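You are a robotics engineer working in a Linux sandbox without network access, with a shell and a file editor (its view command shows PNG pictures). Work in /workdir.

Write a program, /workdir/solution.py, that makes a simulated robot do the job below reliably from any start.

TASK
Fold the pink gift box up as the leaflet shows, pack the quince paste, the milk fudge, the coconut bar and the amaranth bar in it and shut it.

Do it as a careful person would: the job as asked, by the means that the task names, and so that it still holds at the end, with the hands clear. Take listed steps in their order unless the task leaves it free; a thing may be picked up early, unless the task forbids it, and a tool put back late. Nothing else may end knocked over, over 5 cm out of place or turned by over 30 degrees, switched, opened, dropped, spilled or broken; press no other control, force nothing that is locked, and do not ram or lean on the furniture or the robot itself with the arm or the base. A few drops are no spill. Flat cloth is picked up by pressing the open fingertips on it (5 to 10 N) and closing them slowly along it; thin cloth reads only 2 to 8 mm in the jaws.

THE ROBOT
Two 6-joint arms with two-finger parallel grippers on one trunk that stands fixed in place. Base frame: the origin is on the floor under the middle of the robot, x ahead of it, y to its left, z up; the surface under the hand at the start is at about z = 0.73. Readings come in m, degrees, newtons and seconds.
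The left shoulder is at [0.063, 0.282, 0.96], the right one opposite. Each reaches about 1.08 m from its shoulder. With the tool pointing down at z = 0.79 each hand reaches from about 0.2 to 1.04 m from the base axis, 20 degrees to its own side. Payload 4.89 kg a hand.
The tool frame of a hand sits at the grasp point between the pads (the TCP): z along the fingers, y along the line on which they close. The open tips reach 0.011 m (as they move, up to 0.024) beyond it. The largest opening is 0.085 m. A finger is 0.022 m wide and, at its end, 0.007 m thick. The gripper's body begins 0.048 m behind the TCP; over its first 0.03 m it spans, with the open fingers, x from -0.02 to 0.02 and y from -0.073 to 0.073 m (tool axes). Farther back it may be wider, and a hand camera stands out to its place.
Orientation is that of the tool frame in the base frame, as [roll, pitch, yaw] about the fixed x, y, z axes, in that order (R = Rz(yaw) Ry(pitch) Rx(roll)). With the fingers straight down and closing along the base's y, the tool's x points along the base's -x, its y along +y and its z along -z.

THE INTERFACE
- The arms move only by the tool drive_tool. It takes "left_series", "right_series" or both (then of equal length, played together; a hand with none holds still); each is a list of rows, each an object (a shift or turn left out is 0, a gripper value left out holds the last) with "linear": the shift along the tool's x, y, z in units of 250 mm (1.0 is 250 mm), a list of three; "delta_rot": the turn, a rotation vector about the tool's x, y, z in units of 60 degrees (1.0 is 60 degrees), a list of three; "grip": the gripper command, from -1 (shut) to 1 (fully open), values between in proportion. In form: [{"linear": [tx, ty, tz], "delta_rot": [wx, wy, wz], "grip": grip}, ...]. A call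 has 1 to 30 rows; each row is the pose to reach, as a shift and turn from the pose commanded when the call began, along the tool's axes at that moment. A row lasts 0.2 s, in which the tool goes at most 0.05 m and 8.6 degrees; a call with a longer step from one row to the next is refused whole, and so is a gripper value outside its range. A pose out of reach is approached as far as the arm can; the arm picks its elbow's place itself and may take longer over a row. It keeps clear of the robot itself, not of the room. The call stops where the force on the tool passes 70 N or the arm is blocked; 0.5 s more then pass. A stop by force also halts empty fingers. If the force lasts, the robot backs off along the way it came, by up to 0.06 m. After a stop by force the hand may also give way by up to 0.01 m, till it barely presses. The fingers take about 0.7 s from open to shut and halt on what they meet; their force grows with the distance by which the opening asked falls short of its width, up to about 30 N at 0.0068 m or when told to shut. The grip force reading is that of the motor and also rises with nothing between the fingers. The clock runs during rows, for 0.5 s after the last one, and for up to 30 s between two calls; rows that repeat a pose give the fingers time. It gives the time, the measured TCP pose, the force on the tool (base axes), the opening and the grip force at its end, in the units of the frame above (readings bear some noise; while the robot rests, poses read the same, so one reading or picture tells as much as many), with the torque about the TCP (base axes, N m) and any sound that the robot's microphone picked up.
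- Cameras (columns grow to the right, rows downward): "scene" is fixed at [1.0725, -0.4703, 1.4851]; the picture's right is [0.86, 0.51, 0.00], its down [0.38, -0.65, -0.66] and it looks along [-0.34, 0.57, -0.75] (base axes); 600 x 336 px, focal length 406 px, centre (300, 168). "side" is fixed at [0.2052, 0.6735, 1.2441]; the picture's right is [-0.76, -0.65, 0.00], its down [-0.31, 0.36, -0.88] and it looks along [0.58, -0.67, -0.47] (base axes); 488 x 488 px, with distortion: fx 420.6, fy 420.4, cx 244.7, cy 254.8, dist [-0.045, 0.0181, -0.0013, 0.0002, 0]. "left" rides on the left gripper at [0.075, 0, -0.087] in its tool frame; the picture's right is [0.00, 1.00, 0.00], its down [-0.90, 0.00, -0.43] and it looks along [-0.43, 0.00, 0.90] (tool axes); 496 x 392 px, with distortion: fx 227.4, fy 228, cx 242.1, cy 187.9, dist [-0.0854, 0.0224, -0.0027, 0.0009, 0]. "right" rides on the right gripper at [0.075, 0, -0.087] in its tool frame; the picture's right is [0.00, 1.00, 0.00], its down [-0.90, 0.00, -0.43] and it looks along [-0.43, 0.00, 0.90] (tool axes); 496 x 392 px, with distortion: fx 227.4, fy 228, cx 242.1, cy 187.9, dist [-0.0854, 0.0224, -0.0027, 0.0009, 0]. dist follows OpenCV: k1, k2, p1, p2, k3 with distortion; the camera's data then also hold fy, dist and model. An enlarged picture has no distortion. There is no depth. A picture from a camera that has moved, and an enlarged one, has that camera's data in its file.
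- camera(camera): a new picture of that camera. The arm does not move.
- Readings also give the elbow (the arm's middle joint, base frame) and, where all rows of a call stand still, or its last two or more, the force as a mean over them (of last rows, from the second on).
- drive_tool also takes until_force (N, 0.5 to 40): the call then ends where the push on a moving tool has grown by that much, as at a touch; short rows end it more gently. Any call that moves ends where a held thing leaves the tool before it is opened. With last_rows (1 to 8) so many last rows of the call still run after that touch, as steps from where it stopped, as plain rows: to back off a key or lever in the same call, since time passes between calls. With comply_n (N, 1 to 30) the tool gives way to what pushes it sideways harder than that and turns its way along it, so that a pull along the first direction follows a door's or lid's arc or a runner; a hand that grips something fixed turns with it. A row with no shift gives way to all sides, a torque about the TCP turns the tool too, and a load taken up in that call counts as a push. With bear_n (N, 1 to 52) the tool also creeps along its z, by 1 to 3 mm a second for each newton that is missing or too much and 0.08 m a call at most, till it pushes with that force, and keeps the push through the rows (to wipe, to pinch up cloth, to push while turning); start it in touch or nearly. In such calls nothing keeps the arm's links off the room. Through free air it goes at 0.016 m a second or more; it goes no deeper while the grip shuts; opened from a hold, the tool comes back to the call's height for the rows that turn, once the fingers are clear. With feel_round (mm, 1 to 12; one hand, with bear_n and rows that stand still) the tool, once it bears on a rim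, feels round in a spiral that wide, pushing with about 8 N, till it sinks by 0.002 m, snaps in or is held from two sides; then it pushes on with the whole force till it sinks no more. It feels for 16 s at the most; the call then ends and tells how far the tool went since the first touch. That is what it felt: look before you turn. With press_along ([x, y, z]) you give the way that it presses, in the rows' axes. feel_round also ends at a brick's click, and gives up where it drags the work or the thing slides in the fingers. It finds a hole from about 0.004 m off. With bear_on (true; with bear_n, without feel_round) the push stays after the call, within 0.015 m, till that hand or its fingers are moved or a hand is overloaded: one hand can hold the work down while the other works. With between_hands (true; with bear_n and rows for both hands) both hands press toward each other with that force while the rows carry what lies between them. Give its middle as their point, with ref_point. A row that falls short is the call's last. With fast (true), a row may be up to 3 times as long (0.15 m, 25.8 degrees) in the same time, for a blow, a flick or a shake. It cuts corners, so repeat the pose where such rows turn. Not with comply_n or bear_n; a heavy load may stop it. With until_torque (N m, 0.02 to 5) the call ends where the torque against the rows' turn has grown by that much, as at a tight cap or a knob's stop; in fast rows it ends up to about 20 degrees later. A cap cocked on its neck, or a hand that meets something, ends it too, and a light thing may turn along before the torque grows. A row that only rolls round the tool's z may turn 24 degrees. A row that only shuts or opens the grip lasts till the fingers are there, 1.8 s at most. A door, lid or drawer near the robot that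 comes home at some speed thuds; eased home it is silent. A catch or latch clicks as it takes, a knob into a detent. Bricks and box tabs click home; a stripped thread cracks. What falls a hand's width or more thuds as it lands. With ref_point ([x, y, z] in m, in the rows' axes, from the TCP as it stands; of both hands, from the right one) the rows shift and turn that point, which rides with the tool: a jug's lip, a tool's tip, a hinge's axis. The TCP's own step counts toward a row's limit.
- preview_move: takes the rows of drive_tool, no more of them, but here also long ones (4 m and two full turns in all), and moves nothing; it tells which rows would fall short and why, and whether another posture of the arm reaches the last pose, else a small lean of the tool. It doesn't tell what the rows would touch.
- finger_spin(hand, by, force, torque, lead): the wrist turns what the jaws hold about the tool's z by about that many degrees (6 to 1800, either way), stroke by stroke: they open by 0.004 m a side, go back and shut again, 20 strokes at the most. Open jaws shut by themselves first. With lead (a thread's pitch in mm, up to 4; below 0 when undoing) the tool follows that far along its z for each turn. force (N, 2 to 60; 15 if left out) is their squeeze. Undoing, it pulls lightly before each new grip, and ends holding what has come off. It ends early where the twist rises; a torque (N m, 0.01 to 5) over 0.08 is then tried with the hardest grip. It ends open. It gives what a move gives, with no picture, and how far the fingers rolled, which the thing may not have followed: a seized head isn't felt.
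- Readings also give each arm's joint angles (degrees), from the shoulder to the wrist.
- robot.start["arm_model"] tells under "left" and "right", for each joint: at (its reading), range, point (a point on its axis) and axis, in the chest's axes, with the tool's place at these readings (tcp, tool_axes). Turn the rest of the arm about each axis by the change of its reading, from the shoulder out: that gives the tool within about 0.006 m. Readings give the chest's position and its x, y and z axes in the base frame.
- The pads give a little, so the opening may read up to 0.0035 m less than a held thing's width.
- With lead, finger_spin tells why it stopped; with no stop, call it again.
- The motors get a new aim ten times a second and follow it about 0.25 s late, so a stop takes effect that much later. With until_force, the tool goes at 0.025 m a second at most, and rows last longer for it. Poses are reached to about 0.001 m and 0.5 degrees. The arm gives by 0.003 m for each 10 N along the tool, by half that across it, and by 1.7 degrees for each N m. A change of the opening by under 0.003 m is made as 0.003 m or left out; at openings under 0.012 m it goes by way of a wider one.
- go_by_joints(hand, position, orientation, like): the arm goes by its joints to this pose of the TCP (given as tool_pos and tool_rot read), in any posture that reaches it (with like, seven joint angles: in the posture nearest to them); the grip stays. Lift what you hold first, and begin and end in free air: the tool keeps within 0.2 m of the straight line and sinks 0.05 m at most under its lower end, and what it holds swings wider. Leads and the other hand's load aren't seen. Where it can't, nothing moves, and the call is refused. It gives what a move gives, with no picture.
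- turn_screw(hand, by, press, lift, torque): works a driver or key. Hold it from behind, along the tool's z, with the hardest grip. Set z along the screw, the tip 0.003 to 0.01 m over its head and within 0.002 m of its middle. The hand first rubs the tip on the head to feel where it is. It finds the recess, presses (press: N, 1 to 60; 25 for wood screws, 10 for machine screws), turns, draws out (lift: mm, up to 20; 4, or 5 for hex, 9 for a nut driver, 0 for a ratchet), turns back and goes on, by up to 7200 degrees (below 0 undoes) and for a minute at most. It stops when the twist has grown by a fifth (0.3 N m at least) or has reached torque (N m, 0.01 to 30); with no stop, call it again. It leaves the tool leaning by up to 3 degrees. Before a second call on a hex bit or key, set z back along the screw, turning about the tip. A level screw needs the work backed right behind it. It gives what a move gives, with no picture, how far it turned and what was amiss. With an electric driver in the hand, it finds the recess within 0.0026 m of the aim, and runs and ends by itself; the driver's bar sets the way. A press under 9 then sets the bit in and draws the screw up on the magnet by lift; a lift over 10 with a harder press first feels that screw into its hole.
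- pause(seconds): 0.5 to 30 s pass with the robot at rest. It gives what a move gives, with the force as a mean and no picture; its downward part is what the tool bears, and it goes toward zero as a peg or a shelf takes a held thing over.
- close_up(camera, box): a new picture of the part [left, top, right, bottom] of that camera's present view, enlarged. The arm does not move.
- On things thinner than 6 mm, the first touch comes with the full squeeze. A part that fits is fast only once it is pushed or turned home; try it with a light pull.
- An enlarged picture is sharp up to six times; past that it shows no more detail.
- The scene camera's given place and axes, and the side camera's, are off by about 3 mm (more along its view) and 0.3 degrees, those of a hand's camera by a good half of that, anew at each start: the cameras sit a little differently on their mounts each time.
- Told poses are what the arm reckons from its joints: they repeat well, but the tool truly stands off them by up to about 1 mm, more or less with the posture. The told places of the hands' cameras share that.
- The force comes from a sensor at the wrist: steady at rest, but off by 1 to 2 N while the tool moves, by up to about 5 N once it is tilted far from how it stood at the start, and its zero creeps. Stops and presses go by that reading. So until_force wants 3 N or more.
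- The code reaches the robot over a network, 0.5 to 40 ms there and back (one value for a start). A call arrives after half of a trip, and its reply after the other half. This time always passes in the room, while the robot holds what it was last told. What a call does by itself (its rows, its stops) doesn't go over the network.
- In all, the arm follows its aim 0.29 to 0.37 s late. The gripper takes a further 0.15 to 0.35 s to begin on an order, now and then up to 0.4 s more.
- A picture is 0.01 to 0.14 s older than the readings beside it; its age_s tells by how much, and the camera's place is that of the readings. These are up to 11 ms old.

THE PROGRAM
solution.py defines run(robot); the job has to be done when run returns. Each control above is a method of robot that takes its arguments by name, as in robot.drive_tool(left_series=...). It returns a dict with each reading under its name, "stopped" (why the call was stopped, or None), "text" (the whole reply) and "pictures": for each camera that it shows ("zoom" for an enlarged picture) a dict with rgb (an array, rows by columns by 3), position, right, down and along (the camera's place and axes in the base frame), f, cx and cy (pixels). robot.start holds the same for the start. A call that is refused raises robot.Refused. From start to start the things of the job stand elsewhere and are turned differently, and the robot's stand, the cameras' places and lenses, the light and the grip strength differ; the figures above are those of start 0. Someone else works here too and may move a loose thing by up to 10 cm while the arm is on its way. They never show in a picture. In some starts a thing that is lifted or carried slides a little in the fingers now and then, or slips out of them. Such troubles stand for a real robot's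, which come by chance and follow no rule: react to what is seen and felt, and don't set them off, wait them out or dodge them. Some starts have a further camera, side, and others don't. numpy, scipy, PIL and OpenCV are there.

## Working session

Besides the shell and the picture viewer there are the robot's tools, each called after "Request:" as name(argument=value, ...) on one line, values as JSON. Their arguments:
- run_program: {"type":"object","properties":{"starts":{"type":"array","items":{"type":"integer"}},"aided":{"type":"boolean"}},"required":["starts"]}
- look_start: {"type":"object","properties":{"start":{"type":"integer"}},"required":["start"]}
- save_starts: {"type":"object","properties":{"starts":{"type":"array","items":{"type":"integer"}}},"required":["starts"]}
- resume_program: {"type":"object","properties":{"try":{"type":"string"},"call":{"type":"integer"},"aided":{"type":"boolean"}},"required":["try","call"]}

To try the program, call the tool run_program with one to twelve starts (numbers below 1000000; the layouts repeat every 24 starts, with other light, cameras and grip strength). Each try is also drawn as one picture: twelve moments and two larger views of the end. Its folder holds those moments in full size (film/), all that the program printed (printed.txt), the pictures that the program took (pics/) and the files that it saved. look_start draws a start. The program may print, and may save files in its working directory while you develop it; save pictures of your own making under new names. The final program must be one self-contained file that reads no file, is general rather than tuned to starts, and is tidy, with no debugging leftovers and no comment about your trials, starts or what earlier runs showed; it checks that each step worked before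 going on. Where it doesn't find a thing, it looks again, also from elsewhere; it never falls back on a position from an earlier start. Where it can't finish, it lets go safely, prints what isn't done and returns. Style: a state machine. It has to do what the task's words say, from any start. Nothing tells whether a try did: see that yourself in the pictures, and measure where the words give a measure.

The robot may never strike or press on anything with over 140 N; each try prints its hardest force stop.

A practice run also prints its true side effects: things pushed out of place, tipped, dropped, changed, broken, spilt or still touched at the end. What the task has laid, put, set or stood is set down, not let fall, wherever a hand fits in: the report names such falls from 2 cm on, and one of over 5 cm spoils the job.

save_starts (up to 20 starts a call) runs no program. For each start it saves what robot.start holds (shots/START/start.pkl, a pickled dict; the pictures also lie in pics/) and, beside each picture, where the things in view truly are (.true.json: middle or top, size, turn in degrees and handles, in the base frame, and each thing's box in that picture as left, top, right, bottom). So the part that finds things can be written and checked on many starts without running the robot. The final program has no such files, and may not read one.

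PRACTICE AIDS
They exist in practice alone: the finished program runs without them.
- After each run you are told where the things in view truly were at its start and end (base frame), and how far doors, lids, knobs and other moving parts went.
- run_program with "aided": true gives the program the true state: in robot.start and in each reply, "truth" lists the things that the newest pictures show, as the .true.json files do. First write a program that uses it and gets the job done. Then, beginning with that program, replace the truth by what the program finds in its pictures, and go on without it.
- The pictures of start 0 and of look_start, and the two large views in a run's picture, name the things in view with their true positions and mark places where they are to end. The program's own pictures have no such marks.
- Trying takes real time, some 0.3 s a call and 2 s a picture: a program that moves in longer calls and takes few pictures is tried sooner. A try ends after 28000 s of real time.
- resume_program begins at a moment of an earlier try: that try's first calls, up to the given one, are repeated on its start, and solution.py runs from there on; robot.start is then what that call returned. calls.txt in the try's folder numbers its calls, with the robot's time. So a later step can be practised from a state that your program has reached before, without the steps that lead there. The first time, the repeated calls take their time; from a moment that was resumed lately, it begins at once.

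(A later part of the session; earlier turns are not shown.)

View /workdir/tmp/scenes0.png

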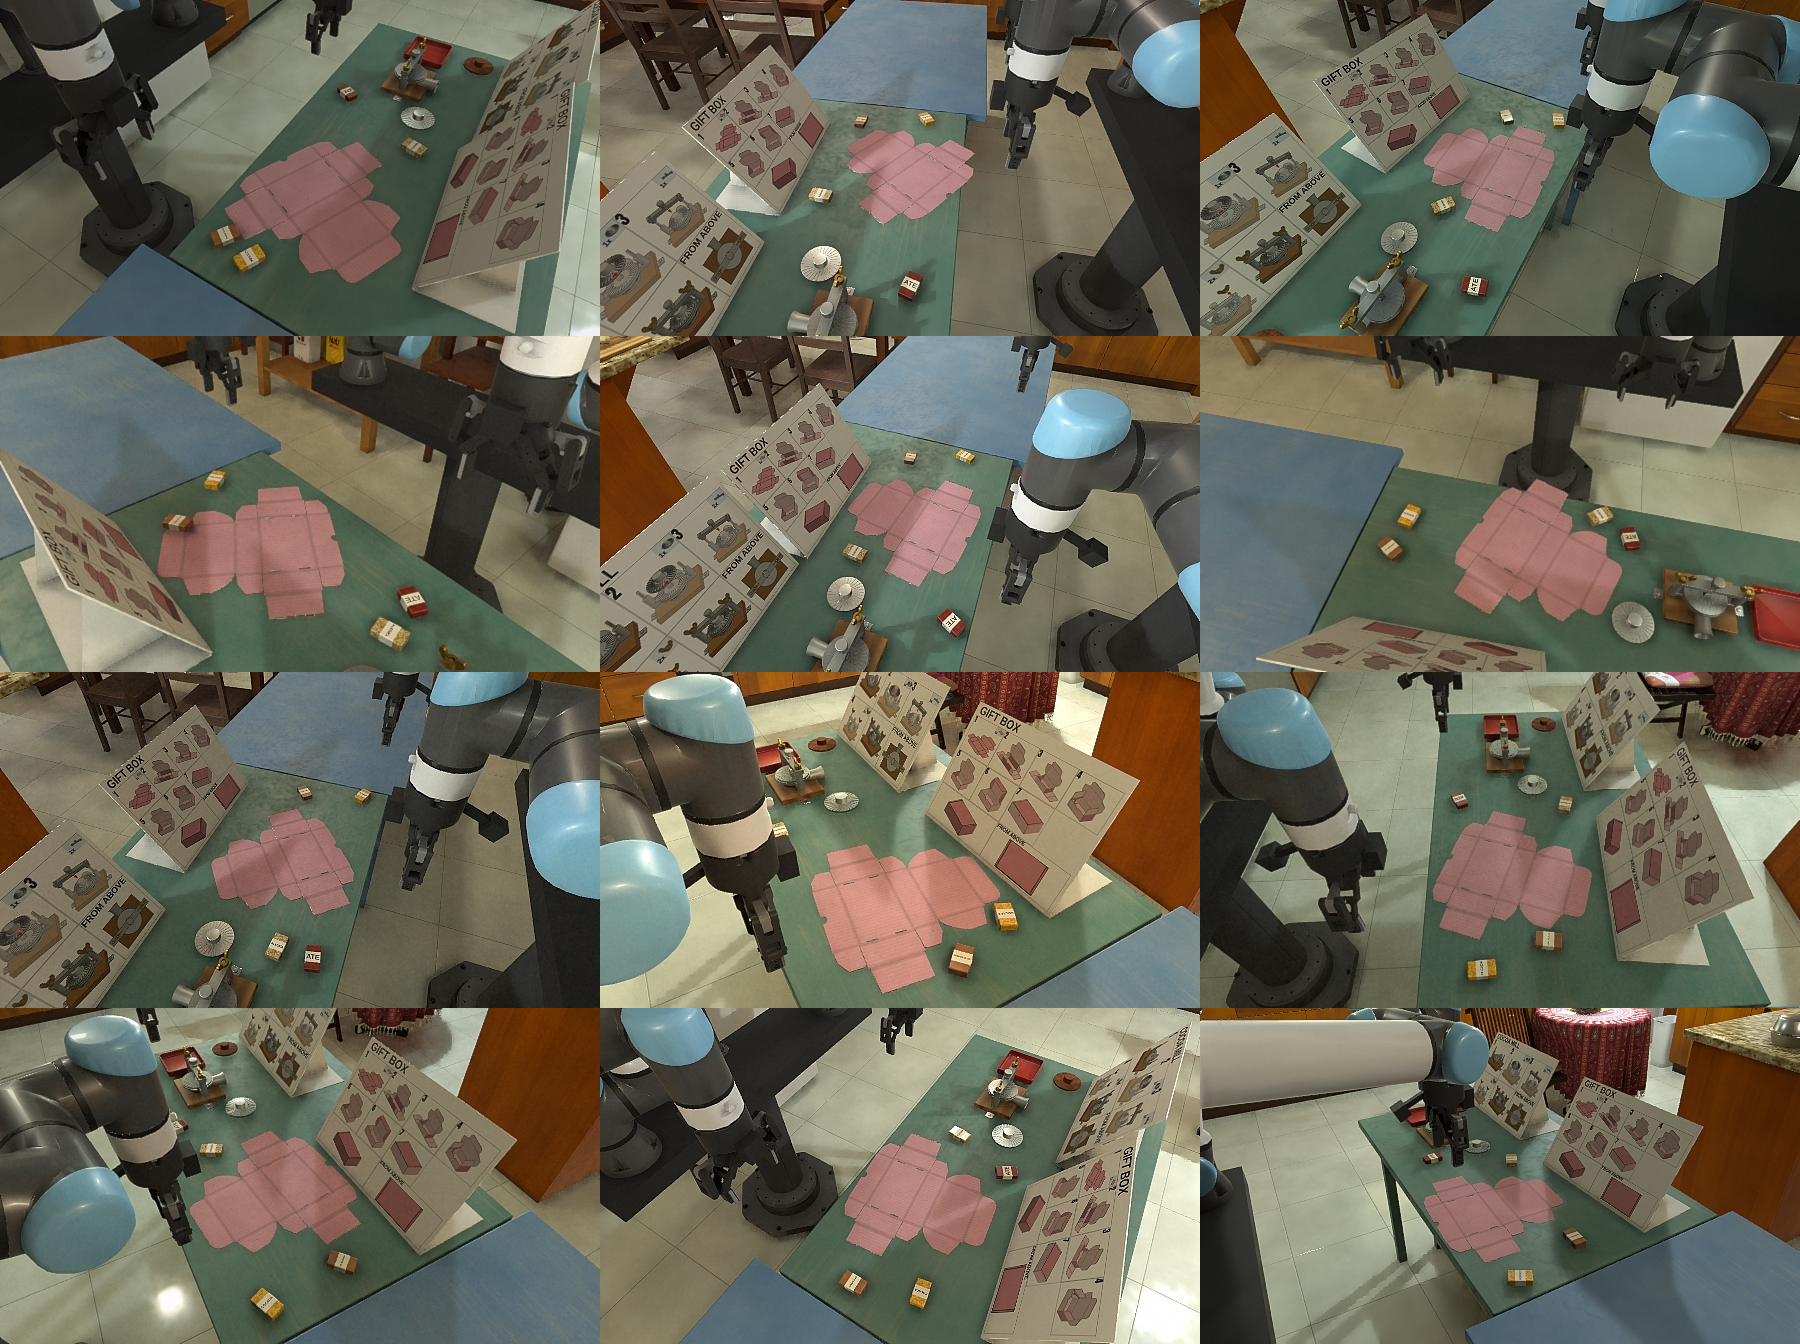

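View /workdir/tmp/scenes1.png

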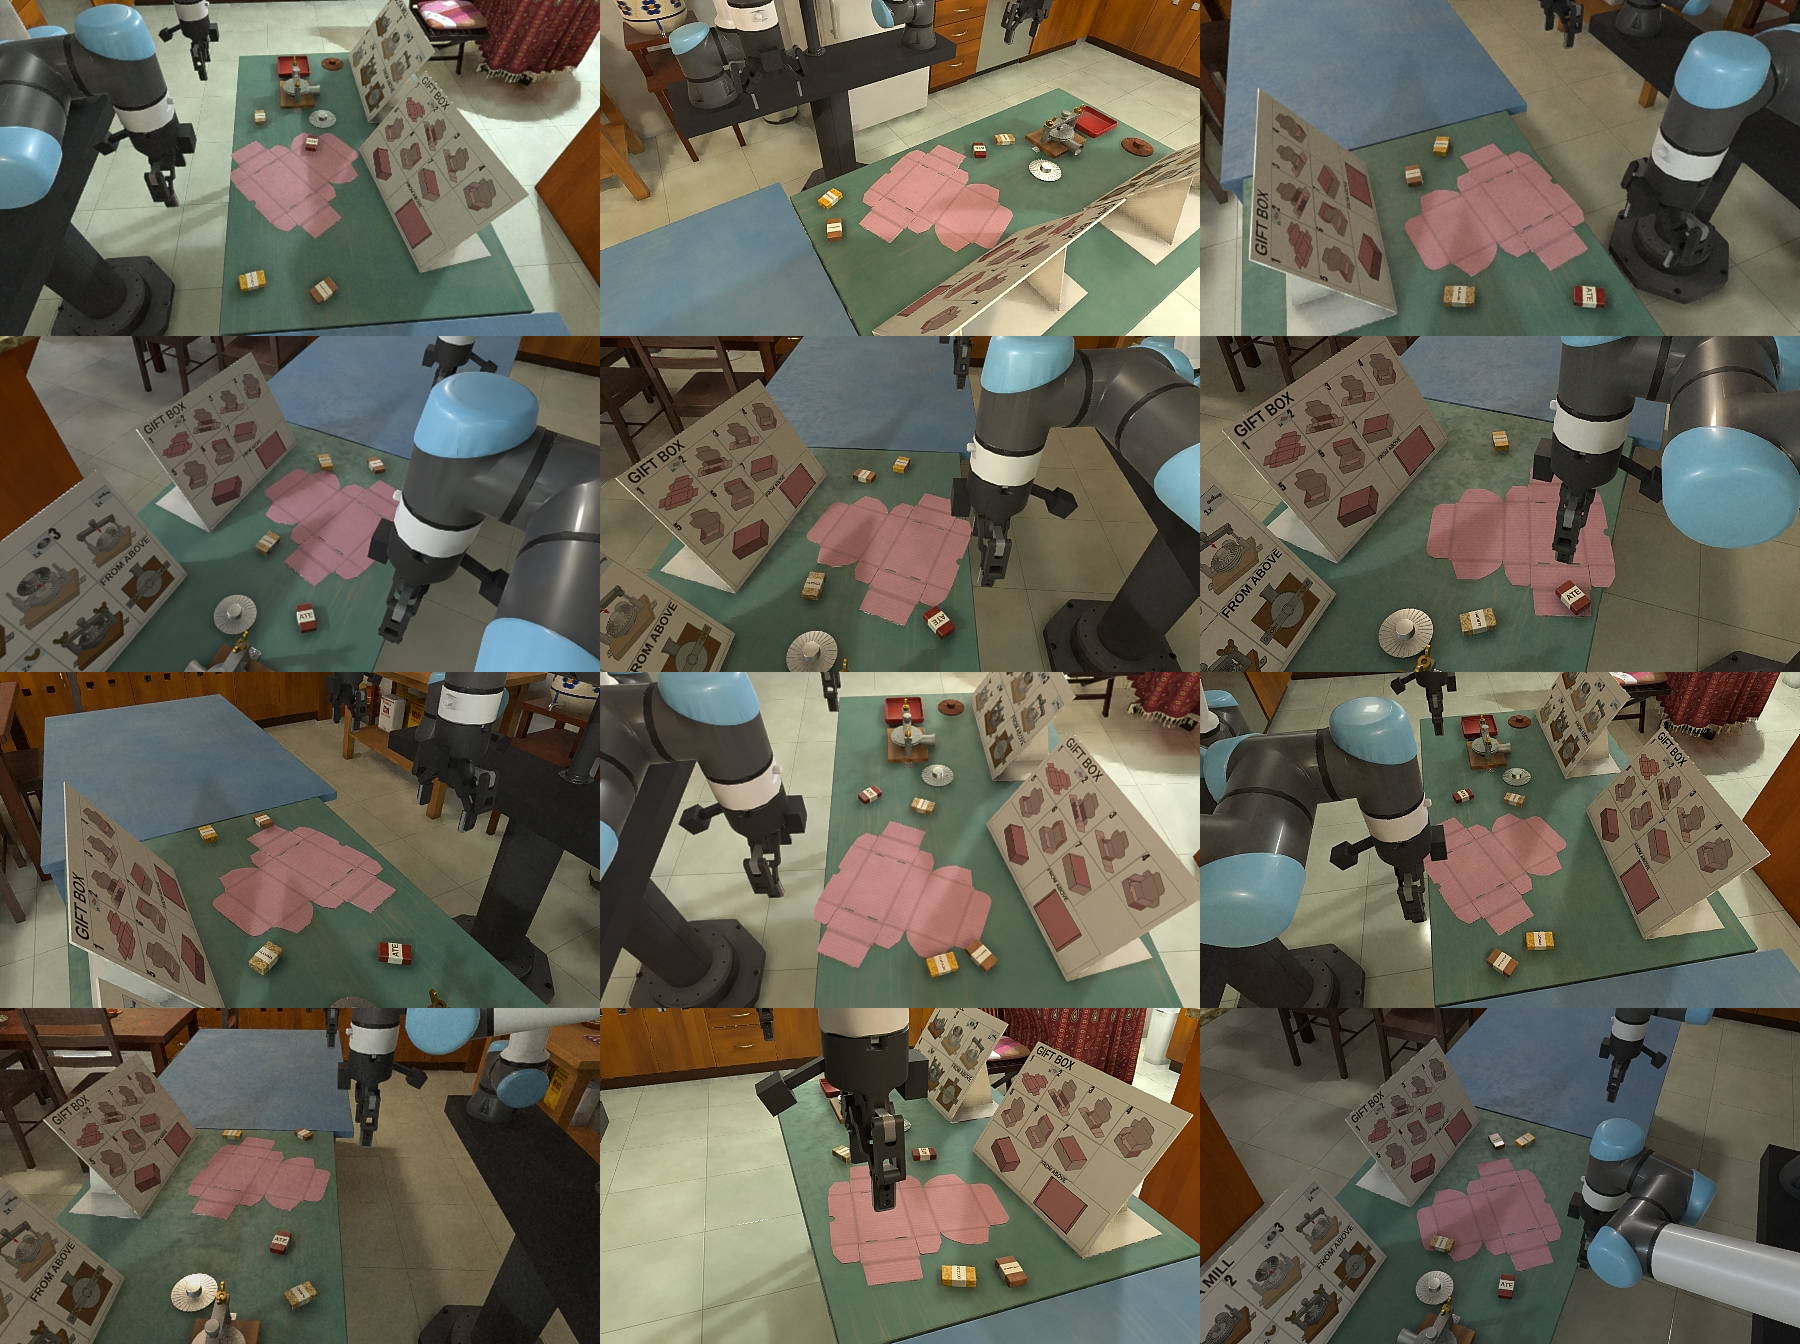

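```bash
cd /workdir; cat > solution.py <<'EOF'
import numpy as np, json
from PIL import Image
from scipy.spatial.transform import Rotation as Rot

def run(robot):
    print(robot.start.get('truth'))
    print([m for m in dir(robot) if not m.startswith('_')])
    r = robot.go_by_joints(hand='right', position=[0.75,-0.15,1.0], orientation=[180,-25,180])
    print(r['text'])
    r = robot.camera(camera='right')
    print(r['text'])
    r = robot.close_up(camera='scene', box=[320,20,545,235])
    print(r['text'])
    print({k:v for k,v in r['pictures']['zoom'].items() if k!='rgb'}, r['pictures']['zoom']['rgb'].shape)
    r = robot.close_up(camera='scene', box=[340,30,450,125])
    r = robot.close_up(camera='scene', box=[420,60,540,170])
    r = robot.close_up(camera='scene', box=[325,80,445,180])
    r = robot.close_up(camera='scene', box=[200,160,410,325])
    print(r.get('truth'))
EOF
```

```text
(no output)
```

Request:
run_program(starts=[7], aided=true)

```text
start 7: the program ran to its end; ended at 3 s after 7 calls; force stops 0; side effects: none; picture: runs/003_start7/film.png
truly, at the start (base frame, m): pink gift box middle [0.775, -0.052, 0.731], turned -98.0 degrees; quince paste middle [0.608, 0.176, 0.739], turned 96.0 degrees; pink gift box inside top [0.779, -0.052, 0.732], turned -98.0 degrees; milk fudge middle [0.85, -0.25, 0.739], turned -138.0 degrees; coconut bar middle [0.983, -0.207, 0.739], turned 64.0 degrees; amaranth bar middle [0.685, 0.267, 0.739], turned 85.0 degrees; brass wing nut middle [0.79, 0.397, 0.83], turned -90.0 degrees; pink gift box right front ear middle [0.683, -0.146, 0.731], turned to -0.0 degrees (shut 90.0, open 0.0); pink gift box right inner wall middle [0.751, -0.218, 0.731], turned to 0.0 degrees (shut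 90.0, open 0.0); pink gift box right wall top middle [0.755, -0.191, 0.731], turned to 0.0 degrees (shut 90.0, open 0.0); pink gift box right outer wall middle [0.759, -0.163, 0.731], turned to -0.0 degrees (shut 90.0, open 0.0); mill bridge middle [0.79, 0.461, 0.819], turned -90.0 degrees; pink gift box left front ear middle [0.714, 0.065, 0.731], turned to -0.0 degrees (shut 90.0, open 0.0); pink gift box front wall middle [0.697, -0.04, 0.731], turned to 0.0 degrees (shut 90.0, open 0.0); pink gift box left inner wall middle [0.8, 0.114, 0.731], turned to 0.0 degrees (shut 90.0, open 0.0); pink gift box left wall top middle [0.796, 0.087, 0.731], turned to 0.0 degrees (shut 90.0, open 0.0)
truly, at the end (base frame, m): pink gift box middle [0.775, -0.052, 0.731], turned -98.0 degrees; quince paste middle [0.608, 0.176, 0.739], turned 96.0 degrees; pink gift box inside top [0.779, -0.052, 0.732], turned -98.0 degrees; milk fudge middle [0.85, -0.25, 0.739], turned -138.0 degrees; coconut bar middle [0.983, -0.207, 0.739], turned 64.0 degrees; amaranth bar middle [0.685, 0.267, 0.739], turned 85.0 degrees; pink gift box right outer wall middle [0.759, -0.163, 0.731], turned to -0.0 degrees (shut 90.0, open 0.0); pink gift box right wall top middle [0.755, -0.191, 0.731], turned to 0.0 degrees (shut 90.0, open 0.0); pink gift box right front ear middle [0.683, -0.146, 0.731], turned to -0.0 degrees (shut 90.0, open 0.0); pink gift box right inner wall middle [0.751, -0.218, 0.731], turned to 0.0 degrees (shut 90.0, open 0.0); pink gift box right back ear middle [0.837, -0.169, 0.731], turned to 0.0 degrees (shut 90.0, open 0.0); pink gift box front wall middle [0.697, -0.04, 0.731], turned to 0.0 degrees (shut 90.0, open 0.0); brass wing nut middle [0.79, 0.397, 0.83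], turned -90.0 degrees; pink gift box back wall middle [0.854, -0.064, 0.731], turned to -0.0 degrees (shut 90.0, open 0.0); pink gift box right lid wing middle [0.919, -0.171, 0.731], turned to 0.0 degrees (shut 90.0, open 0.0); pink gift box lid middle [0.932, -0.075, 0.731], turned to -0.0 degrees (shut 90.0, open 0.0)
truly, parts that move: pink gift box right front ear turns from 90 (shut) to 0 (open) degrees: -0 at the start, -0 to -0 on the way, -0 at the end; pink gift box right inner wall turns from 90 (shut) to 0 (open) degrees: 0 at the start, 0 to 0 on the way, 0 at the end; pink gift box right wall top turns from 90 (shut) to 0 (open) degrees: 0 at the start, 0 to 0 on the way, 0 at the end; pink gift box right outer wall turns from 90 (shut) to 0 (open) degrees: -0 at the start, -0 to -0 on the way, -0 at the end; pink gift box left front ear turns from 90 (shut) to 0 (open) degrees: -0 at the start, -0 to -0 on the way, -0 at the end; pink gift box front wall turns from 90 (shut) to 0 (open) degrees: 0 at the start, 0 to 0 on the way, 0 at the end; pink gift box left inner wall turns from 90 (shut) to 0 (open) degrees: 0 at the start, 0 to 0 on the way, 0 at the end; pink gift box left wall top turns from 90 (shut) to 0 (open) degrees: 0 at the start, 0 to 0 on the way, 0 at the end
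 -0.052, 0.732], 'size': [0.132, 0.081], 'yaw': -98.0}, {'name': 'milk fudge', 'centre': [0.85, -0.25, 0.739], 'size': [0.058, 0.034, 0.017], 'yaw': -138.0, 'tilt': 0, 'foot_top_z': [0.73, 0.747]}, {'name': 'coconut bar', 'centre': [0.983, -0.207, 0.739], 'size': [0.058, 0.034, 0.017], 'yaw': 64.0, 'tilt': 0, 'foot_top_z': [0.73, 0.747]}, {'name': 'amaranth bar', 'centre': [0.685, 0.267, 0.739], 'size': [0.058, 0.034, 0.017], 'yaw': 85.0, 'tilt': 0, 'foot_top_z': [0.73, 0.747]}, {'name': 'pink gift box right outer wall', 'centre': [0.759, -0.163, 0.731], 'moves': 'turns', 'axis': [-0.99, 0.15, 0.0], 'pivot': [0.763, -0.137, 0.731], 'now': -0.0, 'shut_open': [90.0, 0.0]}, {'name': 'pink gift box right wall top', 'centre': [0.755, -0.191, 0.731], 'moves': 'turns', 'axis': [-0.99, 0.15, 0.0], 'pivot': [0.755, -0.188, 0.731], 'now': 0.0, 'shut_open': [90.0, 0.0]}, {'name': 'pink gift box right front ear', 'centre': [0.683, -0.146, 0.731], 'handles': [[0.684, -0.164, 0.731]], 'moves': 'turns', 'axis': [-0.99, 0.15, 0.0], 'pivot': [0.684, -0.123, 0.731], 'now': -0.0, 'shut_open': [90.0, 0.0]}, {'name': 'pink gift box right inner wall', 'centre': [0.751, -0.218, 0.731], 'handles': [[0.748, -0.236, 0.731]], 'moves': 'turns', 'axis': [-0.99, 0.15, 0.0], 'pivot': [0.754, -0.193, 0.731], 'now': 0.0, 'shut_open': [90.0, 0.0]}, {'name': 'pink gift box right back ear', 'centre': [0.837, -0.169, 0.731], 'handles': [[0.83, -0.186, 0.731]], 'moves': 'turns', 'axis': [-0.99, 0.15, 0.0], 'pivot': [0.842, -0.146, 0.731], 'now': 0.0, 'shut_open': [90.0, 0.0]}, {'name': 'pink gift box front wall', 'centre': [0.697, -0.04, 0.731], 'moves': 'turns', 'axis': [0.15, 0.99, 0.0], 'pivot': [0.722, -0.044, 0.731], 'now': 0.0, 'shut_open': [90.0, 0.0]}, {'name': 'brass wing nut', 'centre': [0.79, 0.397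, 0.83], 'size': [0.042, 0.018, 0.023], 'yaw': -90.0, 'tilt': 0, 'foot_top_z': [0.819, 0.842]}, {'name': 'pink gift box back wall', 'centre': [0.854, -0.064, 0.731], 'moves': 'turns', 'axis': [-0.15, -0.99, 0.0], 'pivot': [0.828, -0.06, 0.731], 'now': -0.0, 'shut_open': [90.0, 0.0]}, {'name': 'pink gift box right lid wing', 'centre': [0.919, -0.171, 0.731], 'handles': [[0.928, -0.189, 0.731]], 'moves': 'turns', 'axis': [-0.99, 0.15, 0.0], 'pivot': [0.919, -0.152, 0.731], 'now': 0.0, 'shut_open': [90.0, 0.0]}, {'name': 'pink gift box lid', 'centre': [0.932, -0.075, 0.731], 'moves': 'turns', 'axis': [-0.15, -0.99, 0.0], 'pivot': [0.88, -0.067, 0.731], 'now': -0.0, 'shut_open': [90.0, 0.0]}]
```

```bash
cd /workdir; ls -R runs/003_start7; cat runs/003_start7/calls.txt; cut -c1-1500 runs/003_start7/printed.txt
```

```text
runs/003_start7:
calls.txt
film
film.png
pics
printed.txt
solution.py

runs/003_start7/film:
00_0s.png
01_0s.png
02_0s.png
03_0s.png
04_0s.png
05_0s.png
06_3s.png
07_3s.png
08_3s.png
09_3s.png
10_3s.png
11_3s.png

runs/003_start7/pics:
000_left.json
000_left.png
000_right.json
000_right.png
000_scene.json
000_scene.png
000_side.json
000_side.png
002_right.json
002_right.png
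003_zoom.json
003_zoom.png
004_zoom.json
004_zoom.png
005_zoom.json
005_zoom.png
006_zoom.json
006_zoom.png
007_zoom.json
007_zoom.png
1 2.5 s go_by_joints
2 2.6 s camera
3 2.6 s close_up
4 2.6 s close_up
5 2.6 s close_up
6 2.7 s close_up
7 2.7 s close_up
[{'name': 'pink gift box', 'centre': [0.775, -0.052, 0.731], 'size': [0.171, 0.107, 0.002], 'yaw': -98.0, 'tilt': 0, 'foot_top_z': [0.73, 0.732]}, {'name': 'quince paste', 'centre': [0.608, 0.176, 0.739], 'size': [0.058, 0.034, 0.017], 'yaw': 96.0, 'tilt': 0, 'foot_top_z': [0.73, 0.747]}, {'name': 'pink gift box inside', 'top': [0.779, -0.052, 0.732], 'size': [0.132, 0.081], 'yaw': -98.0}, {'name': 'milk fudge', 'centre': [0.85, -0.25, 0.739], 'size': [0.058, 0.034, 0.017], 'yaw': -138.0, 'tilt': 0, 'foot_top_z': [0.73, 0.747]}, {'name': 'coconut bar', 'centre': [0.983, -0.207, 0.739], 'size': [0.058, 0.034, 0.017], 'yaw': 64.0, 'tilt': 0, 'foot_top_z': [0.73, 0.747]}, {'name': 'amaranth bar', 'centre': [0.685, 0.267, 0.739], 'size': [0.058, 0.034, 0.017], 'yaw': 85.0, 'tilt': 0, 'foot_top_z': [0.73, 0.747]}, {'name': 'brass wing nut', 'centre': [0.79, 0.397, 0.83], 'size': [0.042, 0.018, 0.023], 'yaw': -90.0, 'tilt': 0, 'foot_top_z': [0.819, 0.842]}, {'name': 'pink gift box right front ear', 'centre': [0.683, -0.146, 0.731], 'handles': [[0.684, -0.164, 0.731]], 'moves': 'turns', 'axis': [-0.99, 0.15, 0.0], 'pivot': [0.684, -0.123, 0.731], 'now': -0.0, 'shut_open': [90.0, 0.0]}, {'name': 'pink gift box right inner wall', 'centre': [0.751, -0.218, 0.731], 'handles': [[0.748, -0.236, 0.731]], 'moves': 'turns', 'axis': [-0.99, 0.15, 0.0], 'pivot': [0.754, -0.193, 0.731], 'now': 0.0, 'shut_open': [90.0, 0.0]}, {'name': 'pink gift box right wall top', 'centre': [0.755, -0.191, 0.7
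['Refused', 'start']
time: 2.5
left_tool_pos: [0.6009, 0.248, 1.01]
left_tool_rot: [180.0, 0.0, -180.0]
left_ft_force: [-0.3, 0.5, -0.2]
left_ft_torque: [-0.07, -0.05, 0.0]
left_gripper_width: 0.0851
left_grip_force: 0.0
left_joint angles: [4.0, 10.9, 0.0, 97.8, 108.7, 90.0, 4.0]
left_elbow: [0.1391, 0.4071, 1.377]
right_tool_pos: [0.7501, -0.1499, 1.0003]
right_tool_rot: [-179.9, -24.9, -179.9]
right_ft_force: [-1.1, -2.0, 0.0]
right_ft_torque: [0.22, -0.15, -0.1]
right_gripper_width: 0.0851
right_grip_force: 0.1
right_joint angles: [9.6, 54.7, 0.0, 27.1, 57.3, 86.1, 8.7]
right_elbow: [0.4012, -0.355, 1.206]
chest position: [0.0001, -0.0001, 0.96]
chest axes: [[1.0, 0.0001, 0.0], [-0.0001, 1.0, 0.0], [0.0, 0.0, 1.0]]
taken
1.56 times; it has an f, cx and cy of its own
{'position': array([ 0.5058, -0.6372,  1.4107]), 'right': array([ 0.8701, -0.4929,  0.    ]), 'down': array([-0.3066, -0.5411, -0.7831]), 'along': array([ 0.386 ,  0.6813, -0.6219]), 'f': 721.3, 'cx': 131.2, 'cy': 231.3, 'age_s': 0.033} (336, 600, 3)
[{'name': 'pink gift box', 'centre': [0.775, -0.052, 0.731], 'size': [0.171, 0.107, 0.002], 'yaw': -98.0, 'tilt': 0, 'foot_top_z': [0.73, 0.732]}, {'name': 'quince paste', 'centre': [0.608, 0.176, 0.739], 'size': [0.058, 0.034, 0.017], 'yaw': 96.0, 'tilt': 0, 'foot_top_z': [0.73, 0.747]}, {'name': 'pink gift box inside', 'top': [0.779, -0.052, 0.732], 'size': [0.132, 0.081], 'yaw': -98.0}, {'name': 'milk fudge', 'centre': [0.85, -0.25, 0.739], 'size': [0.058, 0.034, 0.017], 'yaw': -138.0, 'tilt': 0, 'foot_top_z': [0.73, 0.747]}, {'name': 'coconut bar', 'centre': [0.983, -0.207, 0.739], 'size': [0.058, 0.034, 0.017], 'yaw': 64.0, 'tilt': 0, 'foot_top_z': [0.73, 0.747]}, {'name': 'amaranth bar', 'centre': [0.685, 0.267, 0.739], 'size': [0.058, 0.034, 0.017], 'yaw':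 85.0, 'tilt': 0, 'foot_top_z': [0.73, 0.747]}, {'name': 'pink gift box right outer wall', 'centre': [0.759, -0.163, 0.731], 'moves': 'turns', 'axis': [-0.99, 0.15, 0.0], 'pivot': [0.763, -0.137, 0.731], 'now': -0.0, 'shut_open': [90.0, 0.0]}, {'name': 'pink gift box right wall top', 'centre': [0.755, -0.191, 0.731], 'moves': 'turns', 'axis': [-0.99, 0.15, 0.0], 'pivot': [0.755, -0.188, 0.731], 'now': 0.0, 'shut_open': [90.0, 0.0]}, {'name': 'pink gift box right front ear', 'centre': [0.683, -0.146, 0.731], 'handles': [[0.684, -0.164, 0.731]], 'moves': 'turns', 'axis': [-0.99, 0.15, 0.0], 'pivot': [0.684, -0.123, 0.731], 'now': -0.0, 'shut_open': [90.0, 0.0]}, {'name': 'pink gift box right inner wall', 'centre': [0.75
```

View /workdir/runs/003_start7/film.png

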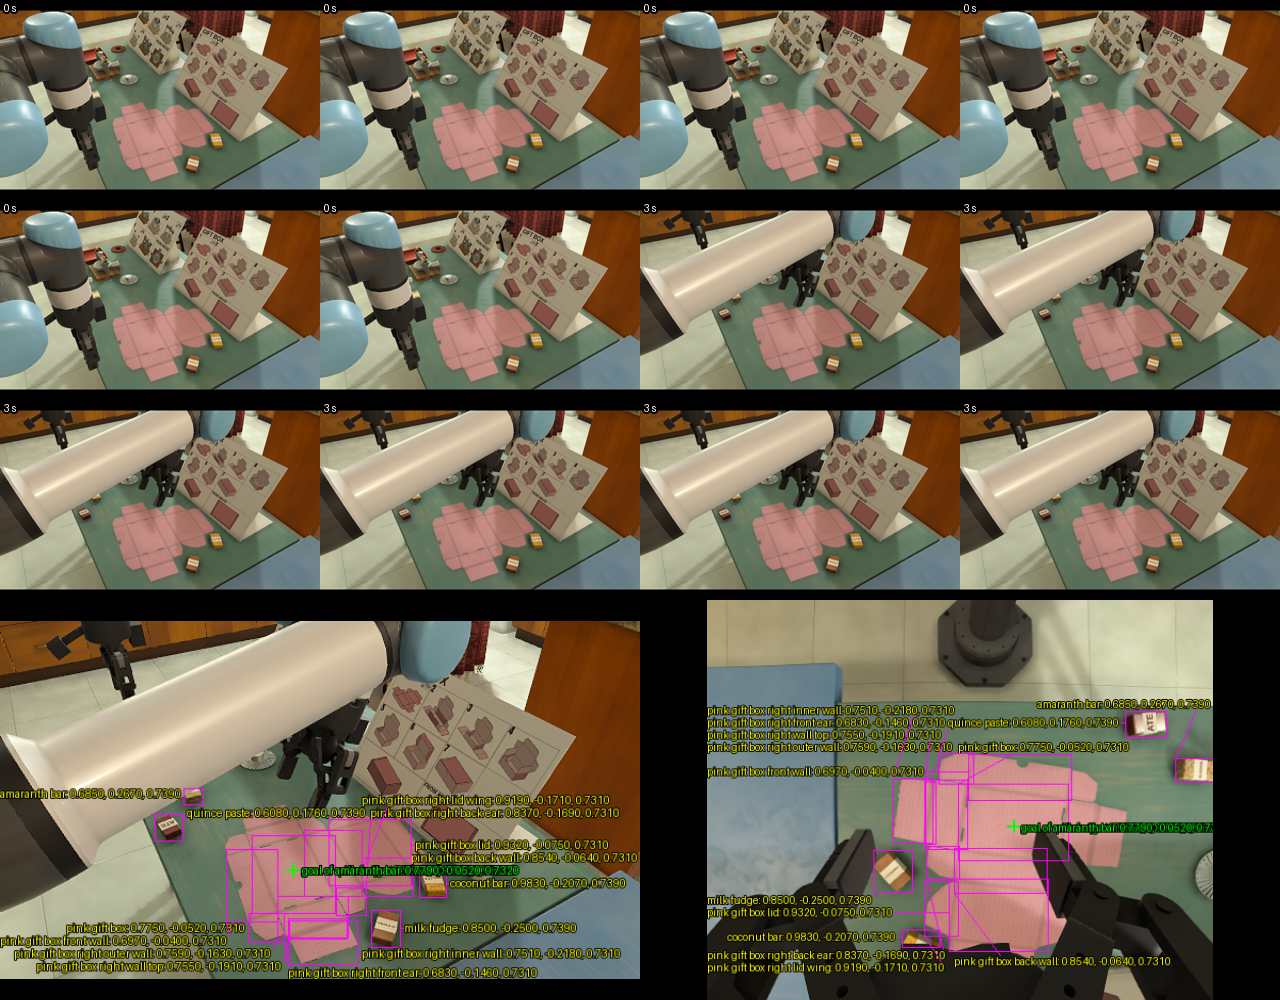

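```bash
cd /workdir; python3 -c "
from PIL import Image
W=Image.new('RGB',(1200,336*2))
for i,n in enumerate([4,5,6,7]):
    W.paste(Image.open(f'runs/003_start7/pics/00{n}_zoom.png'),((i%2)*600,(i//2)*336))
W=W.resize((1800,1008),Image.LANCZOS)
W.save('tmp/a.png')"
```

```text
(no output)
```

View /workdir/tmp/a.png

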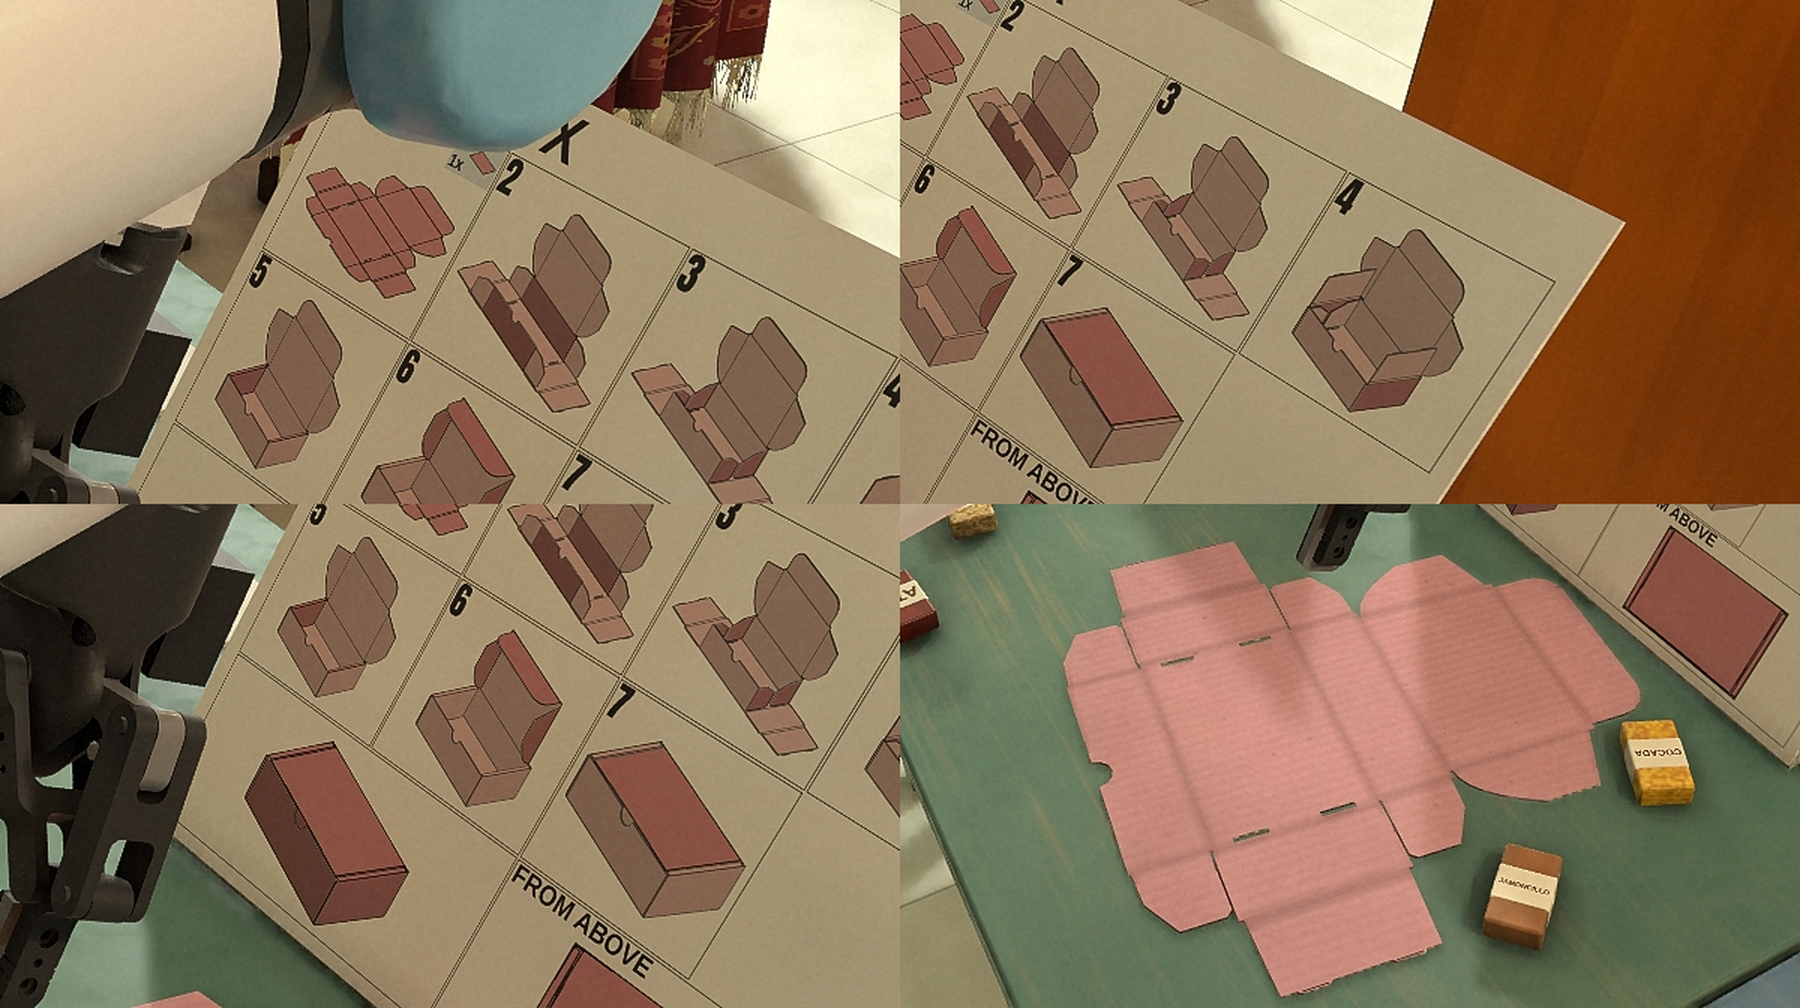

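```bash
cd /workdir; cat > tmp/geo.py <<'EOF'
import json,glob,numpy as np,collections
acc=collections.defaultdict(list)
for s in range(24):
    T={}
    for f in glob.glob(f'shots/{s}/pics/*.true.json'):
        for t in json.load(open(f))['things']: T[t['name']]=t
    b=T['pink gift box']; c=np.array(b['centre']); 
    # refine yaw from pivots
    a=np.radians(b['yaw'])
    R=np.array([[np.cos(a),-np.sin(a),0],[np.sin(a),np.cos(a),0],[0,0,1]])
    for n,t in T.items():
        if n.startswith('pink gift box '):
            for k in ('centre','pivot','top'):
                if k in t: acc[(n,k)].append(R.T@(np.array(t[k])-c))
            if 'handles' in t: acc[(n,'handle')].append(R.T@(np.array(t['handles'][0])-c))
            if 'axis' in t: acc[(n,'axis')].append(R.T@np.array(t['axis'])/1000)
            if 'shut_open' in t: acc[(n,'so')].append(np.array(t['shut_open']+[0])/1000)
for k in sorted(acc): print(k,len(acc[k]),np.round(np.mean(acc[k],0)*1000,1),np.round(np.std(acc[k],0)*1000,1))
EOF
python3 tmp/geo.py
```

```text
('pink gift box back wall', 'axis') 3 [ 1. -0.  0.] [0. 0. 0.]
('pink gift box back wall', 'centre') 3 [-0.  79.7  0. ] [0.5 0.3 0. ]
('pink gift box back wall', 'pivot') 3 [-0.3 53.4  0. ] [0.1 0.1 0. ]
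('pink gift box back wall', 'so') 3 [90.  0.  0.] [0. 0. 0.]
('pink gift box front wall', 'axis') 13 [-1.  0.  0.] [0. 0. 0.]
('pink gift box front wall', 'centre') 13 [ -0.3 -78.9   0. ] [0.6 0.4 0. ]
('pink gift box front wall', 'pivot') 13 [ -0.2 -53.4   0. ] [0.4 0.4 0. ]
('pink gift box front wall', 'so') 13 [90.  0.  0.] [0. 0. 0.]
('pink gift box inside', 'top') 24 [-0.1  4.1  1. ] [0.4 0.4 0. ]
('pink gift box left back ear', 'axis') 12 [0. 1. 0.] [0. 0. 0.]
('pink gift box left back ear', 'centre') 12 [-106.7   78.1    0. ] [0.4 0.5 0. ]
('pink gift box left back ear', 'handle') 12 [-125.    74.2    0. ] [0.5 0.5 0. ]
('pink gift box left back ear', 'pivot') 12 [-83.3  80.1   0. ] [0.5 0.5 0. ]
('pink gift box left back ear', 'so') 12 [90.  0.  0.] [0. 0. 0.]
('pink gift box left front ear', 'axis') 18 [0. 1. 0.] [0. 0. 0.]
('pink gift box left front ear', 'centre') 18 [-107.   -77.6    0. ] [0.5 0.6 0. ]
('pink gift box left front ear', 'handle') 18 [-125.3  -73.6    0. ] [0.5 0.5 0. ]
('pink gift box left front ear', 'pivot') 18 [-83.6 -79.7   0. ] [0.5 0.4 0. ]
('pink gift box left front ear', 'so') 18 [90.  0.  0.] [0. 0. 0.]
('pink gift box left inner wall', 'axis') 20 [0. 1. 0.] [0. 0. 0.]
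('pink gift box left inner wall', 'centre') 20 [-168.3    0.5    0. ] [0.4 0.7 0. ]
('pink gift box left inner wall', 'handle') 20 [-186.2    0.4    0. ] [0.4 0.8 0. ]
('pink gift box left inner wall', 'pivot') 20 [-142.7    0.3    0. ] [0.3 0.7 0. ]
('pink gift box left inner wall', 'so') 20 [90.  0.  0.] [0. 0. 0.]
('pink gift box left lid wing', 'axis') 8 [-0.  1.  0.] [0. 0. 0.]
('pink gift box left lid wing', 'centre') 8 [-96.8 159.8   0. ] [0.7 0.4 0. ]
('pink gift box left lid wing', 'handle') 8 [-113.6  171.2    0. ] [0.7 0.6 0. ]
('pink gift box left lid wing', 'pivot') 8 [-77.6 157.    0. ] [0.7 0.4 0. ]
('pink gift box left lid wing', 'so') 8 [90.  0.  0.] [0. 0. 0.]
('pink gift box left outer wall', 'axis') 18 [0. 1. 0.] [0. 0. 0.]
('pink gift box left outer wall', 'centre') 18 [-112.1    0.2    0. ] [0.4 0.5 0. ]
('pink gift box left outer wall', 'pivot') 18 [-85.9   0.2   0. ] [0.4 0.5 0. ]
('pink gift box left outer wall', 'so') 18 [90.  0.  0.] [0. 0. 0.]
('pink gift box left wall top', 'axis') 19 [0. 1. 0.] [0. 0. 0.]
('pink gift box left wall top', 'centre') 19 [-140.5    0.3    0. ] [0.4 0.6 0. ]
('pink gift box left wall top', 'pivot') 19 [-137.9    0.4    0. ] [0.4 0.6 0. ]
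('pink gift box left wall top', 'so') 19 [90.  0.  0.] [0. 0. 0.]
('pink gift box lid', 'axis') 3 [1. 0. 0.] [0. 0. 0.]
('pink gift box lid', 'centre') 3 [ -0.6 158.2   0. ] [0.7 0.4 0. ]
('pink gift box lid', 'pivot') 3 [-1.000e-01  1.058e+02  0.000e+00] [0.6 0.1 0. ]
('pink gift box lid', 'so') 3 [90.  0.  0.] [0. 0. 0.]
('pink gift box right back ear', 'axis') 6 [-0. -1.  0.] [0. 0. 0.]
('pink gift box right back ear', 'centre') 6 [106.9  77.4   0. ] [0.5 0.3 0. ]
('pink gift box right back ear', 'handle') 6 [125.1  73.6   0. ] [0.6 0.3 0. ]
('pink gift box right back ear', 'pivot') 6 [83.6 79.7  0. ] [0.4 0.4 0. ]
('pink gift box right back ear', 'so') 6 [90.  0.  0.] [0. 0. 0.]
('pink gift box right front ear', 'axis') 15 [-0. -1.  0.] [0. 0. 0.]
('pink gift box right front ear', 'centre') 15 [106.4 -78.2   0. ] [0.5 0.6 0. ]
('pink gift box right front ear', 'handle') 15 [124.5 -74.3   0. ] [0.6 0.6 0. ]
('pink gift box right front ear', 'pivot') 15 [ 83.1 -80.    0. ] [0.5 0.4 0. ]
('pink gift box right front ear', 'so') 15 [90.  0.  0.] [0. 0. 0.]
('pink gift box right inner wall', 'axis') 16 [-0. -1.  0.] [0. 0. 0.]
('pink gift box right inner wall', 'centre') 16 [168.1  -0.3   0. ] [0.5 0.8 0. ]
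('pink gift box right inner wall', 'handle') 16 [186.   -0.2   0. ] [0.3 0.7 0. ]
('pink gift box right inner wall', 'pivot') 16 [142.6  -0.3   0. ] [0.4 0.6 0. ]
('pink gift box right inner wall', 'so') 16 [90.  0.  0.] [0. 0. 0.]
('pink gift box right lid wing', 'axis') 5 [ 0. -1.  0.] [0. 0. 0.]
('pink gift box right lid wing', 'centre') 5 [ 96.9 159.4   0. ] [1.1 0.4 0. ]
('pink gift box right lid wing', 'handle') 5 [113.8 170.9   0. ] [0.8 0.6 0. ]
('pink gift box right lid wing', 'pivot') 5 [ 78.1 157.    0. ] [0.8 0.3 0. ]
('pink gift box right lid wing', 'so') 5 [90.  0.  0.] [0. 0. 0.]
('pink gift box right outer wall', 'axis') 10 [-0. -1.  0.] [0. 0. 0.]
('pink gift box right outer wall', 'centre') 10 [111.9  -0.2   0. ] [0.4 0.6 0. ]
('pink gift box right outer wall', 'pivot') 10 [85.8 -0.2  0. ] [0.3 0.6 0. ]
('pink gift box right outer wall', 'so') 10 [90.  0.  0.] [0. 0. 0.]
('pink gift box right wall top', 'axis') 14 [-0. -1.  0.] [0. 0. 0.]
('pink gift box right wall top', 'centre') 14 [140.4  -0.3   0. ] [0.3 0.5 0. ]
('pink gift box right wall top', 'pivot') 14 [137.7  -0.4   0. ] [0.5 0.6 0. ]
('pink gift box right wall top', 'so') 14 [90.  0.  0.] [0. 0. 0.]
('pink gift box tuck flap', 'axis') 2 [1. 0. 0.] [0. 0. 0.]
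('pink gift box tuck flap', 'centre') 2 [ -1.1 232.7   0. ] [0.7 0.2 0. ]
('pink gift box tuck flap', 'handle') 2 [ -1.4 248.4   0. ] [0.6 0.2 0. ]
('pink gift box tuck flap', 'pivot') 2 [ -0.7 210.3   0. ] [0.4 0.  0. ]
('pink gift box tuck flap', 'so') 2 [90.  0.  0.] [0. 0. 0.]
```

```bash
cd /workdir; mkdir -p dev; cat > dev/lib0.py <<'EOF'
import numpy as np, json, math, time
import cv2
from scipy.spatial.transform import Rotation as Rot

def rot(axis, deg):
    axis=np.asarray(axis,float)
    return Rot.from_rotvec(axis/np.linalg.norm(axis)*math.radians(deg)).as_matrix()
def unit(v):
    v=np.asarray(v,float); return v/np.linalg.norm(v)
def frame(z, x):
    z=unit(z); x=np.asarray(x,float); x=unit(x-z*(x@z)); return np.column_stack([x,np.cross(z,x),z])
def rpy(R): return Rot.from_matrix(R).as_euler('xyz',degrees=True)
def from_rpy(a): return Rot.from_euler('xyz',a,degrees=True).as_matrix()
HANDS=('left','right')
class Rig:
    def __init__(s, robot):
        s.robot=robot; s.r=robot.start; s.cmd={}; s.grip={}
        for h in HANDS: s.sync(h)
        s.n=0
    def pose(s,h): return np.array(s.r[h+'_tool_pos'],float), from_rpy(s.r[h+'_tool_rot'])
    def force(s,h): return np.array(s.r[h+'_ft_force'],float)
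    def sync(s,h): s.cmd[h]=s.pose(h)
    def dense(s,h,way,step,turn):
        p0,R0=s.cmd[h]; out=[]
        for w in way:
            p,R=np.asarray(w[0],float),w[1]
            rv=Rot.from_matrix(R0.T@R).as_rotvec()
            n=max(1,math.ceil(np.linalg.norm(p-p0)/step-1e-9),math.ceil(np.degrees(np.linalg.norm(rv))/turn-1e-9))
            for i in range(1,n+1): out.append((p0+(p-p0)*i/n,R0@Rot.from_rotvec(rv*i/n).as_matrix(),w[2] if len(w)>2 else None))
            p0,R0=p,R
        return out
    def rows(s,h,pts):
        p0,R0=s.cmd[h]; rows=[]
        for p,R,g in pts:
            row={'linear':list(R0.T@(p-p0)/0.25),'delta_rot':list(np.degrees(Rot.from_matrix(R0.T@R).as_rotvec())/60)}
            row={k:[float(x) for x in v] for k,v in row.items()}
            if g is not None: row['grip']=float(g)
            rows.append(row)
        return rows
    def move(s,step=0.045,turn=8.0,left=None,right=None,**kw):
        pts={h:s.dense(h,w,step,turn) for h,w in (('left',left),('right',right)) if w}
        n=max(len(v) for v in pts.values())
        for h in pts: pts[h]+= [pts[h][-1]]*(n-len(pts[h]))
        for i in range(0,n,30):
            s.r=s.robot.drive_tool(**{h+'_series':s.rows(h,v[i:i+30]) for h,v in pts.items()},**kw)
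            for h,v in pts.items(): s.cmd[h]=v[i:i+30][-1][:2]
            if s.r['stopped']:
                print('STOPPED',s.r['stopped'])
                for h in pts: s.sync(h)
                break
        return s.r
    def show(s,tag=''):
        o=f"[{s.r['time']:.1f}] {tag}"
        for h in HANDS:
            p,R=s.pose(h); c,Rc=s.cmd[h]
            o+=f" | {h[0]} p={np.round(p*1000,1)} e={np.round((p-c)*1000,1)} {np.degrees(Rot.from_matrix(Rc.T@R).magnitude()):.1f}d F={s.force(h)} w={s.r[h+'_gripper_width']}"
        print(o)
EOF
cat > dev/e1.py <<'EOF'
def run(robot):
    g=Rig(robot)
    D=frame([0,0,-1],[-1,0,0])
    Rl=rot([0,1,0],25.5)@D
    t=time.time()
    r=g.move(right=[([0.80,-0.06,0.93],Rl,-1)],left=[([0.6,0.35,1.0],D,-1)])
    print(time.time()-t,r['text'],list(r['pictures']))
    g.show()
    r=robot.camera(camera='right')
    for b in ([124,0,372,196],[0,0,248,196],[248,0,496,196],[0,130,248,326],[248,130,496,326]):
        robot.close_up(camera='right',box=b)
    r=g.move(right=[([0.93,-0.08,0.93],Rl)])
    g.show()
    r=robot.camera(camera='right')
    for b in ([124,0,372,196],[100,100,348,296],[200,100,448,296]):
        robot.close_up(camera='right',box=b)
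    r=g.move(right=[([0.75,-0.2,0.95],D)])
    # look at the right gripper with the left camera
    r=g.move(left=[([0.68,0.08,0.99],frame([0,-1,0.45],[0,0,-1]))])
    g.show()
    r=robot.camera(camera='left')
    robot.close_up(camera='left',box=[124,60,372,256])
    r=robot.camera(camera='side')
EOF
cat dev/lib0.py dev/e1.py > solution.py
```

```text
(no output)
```

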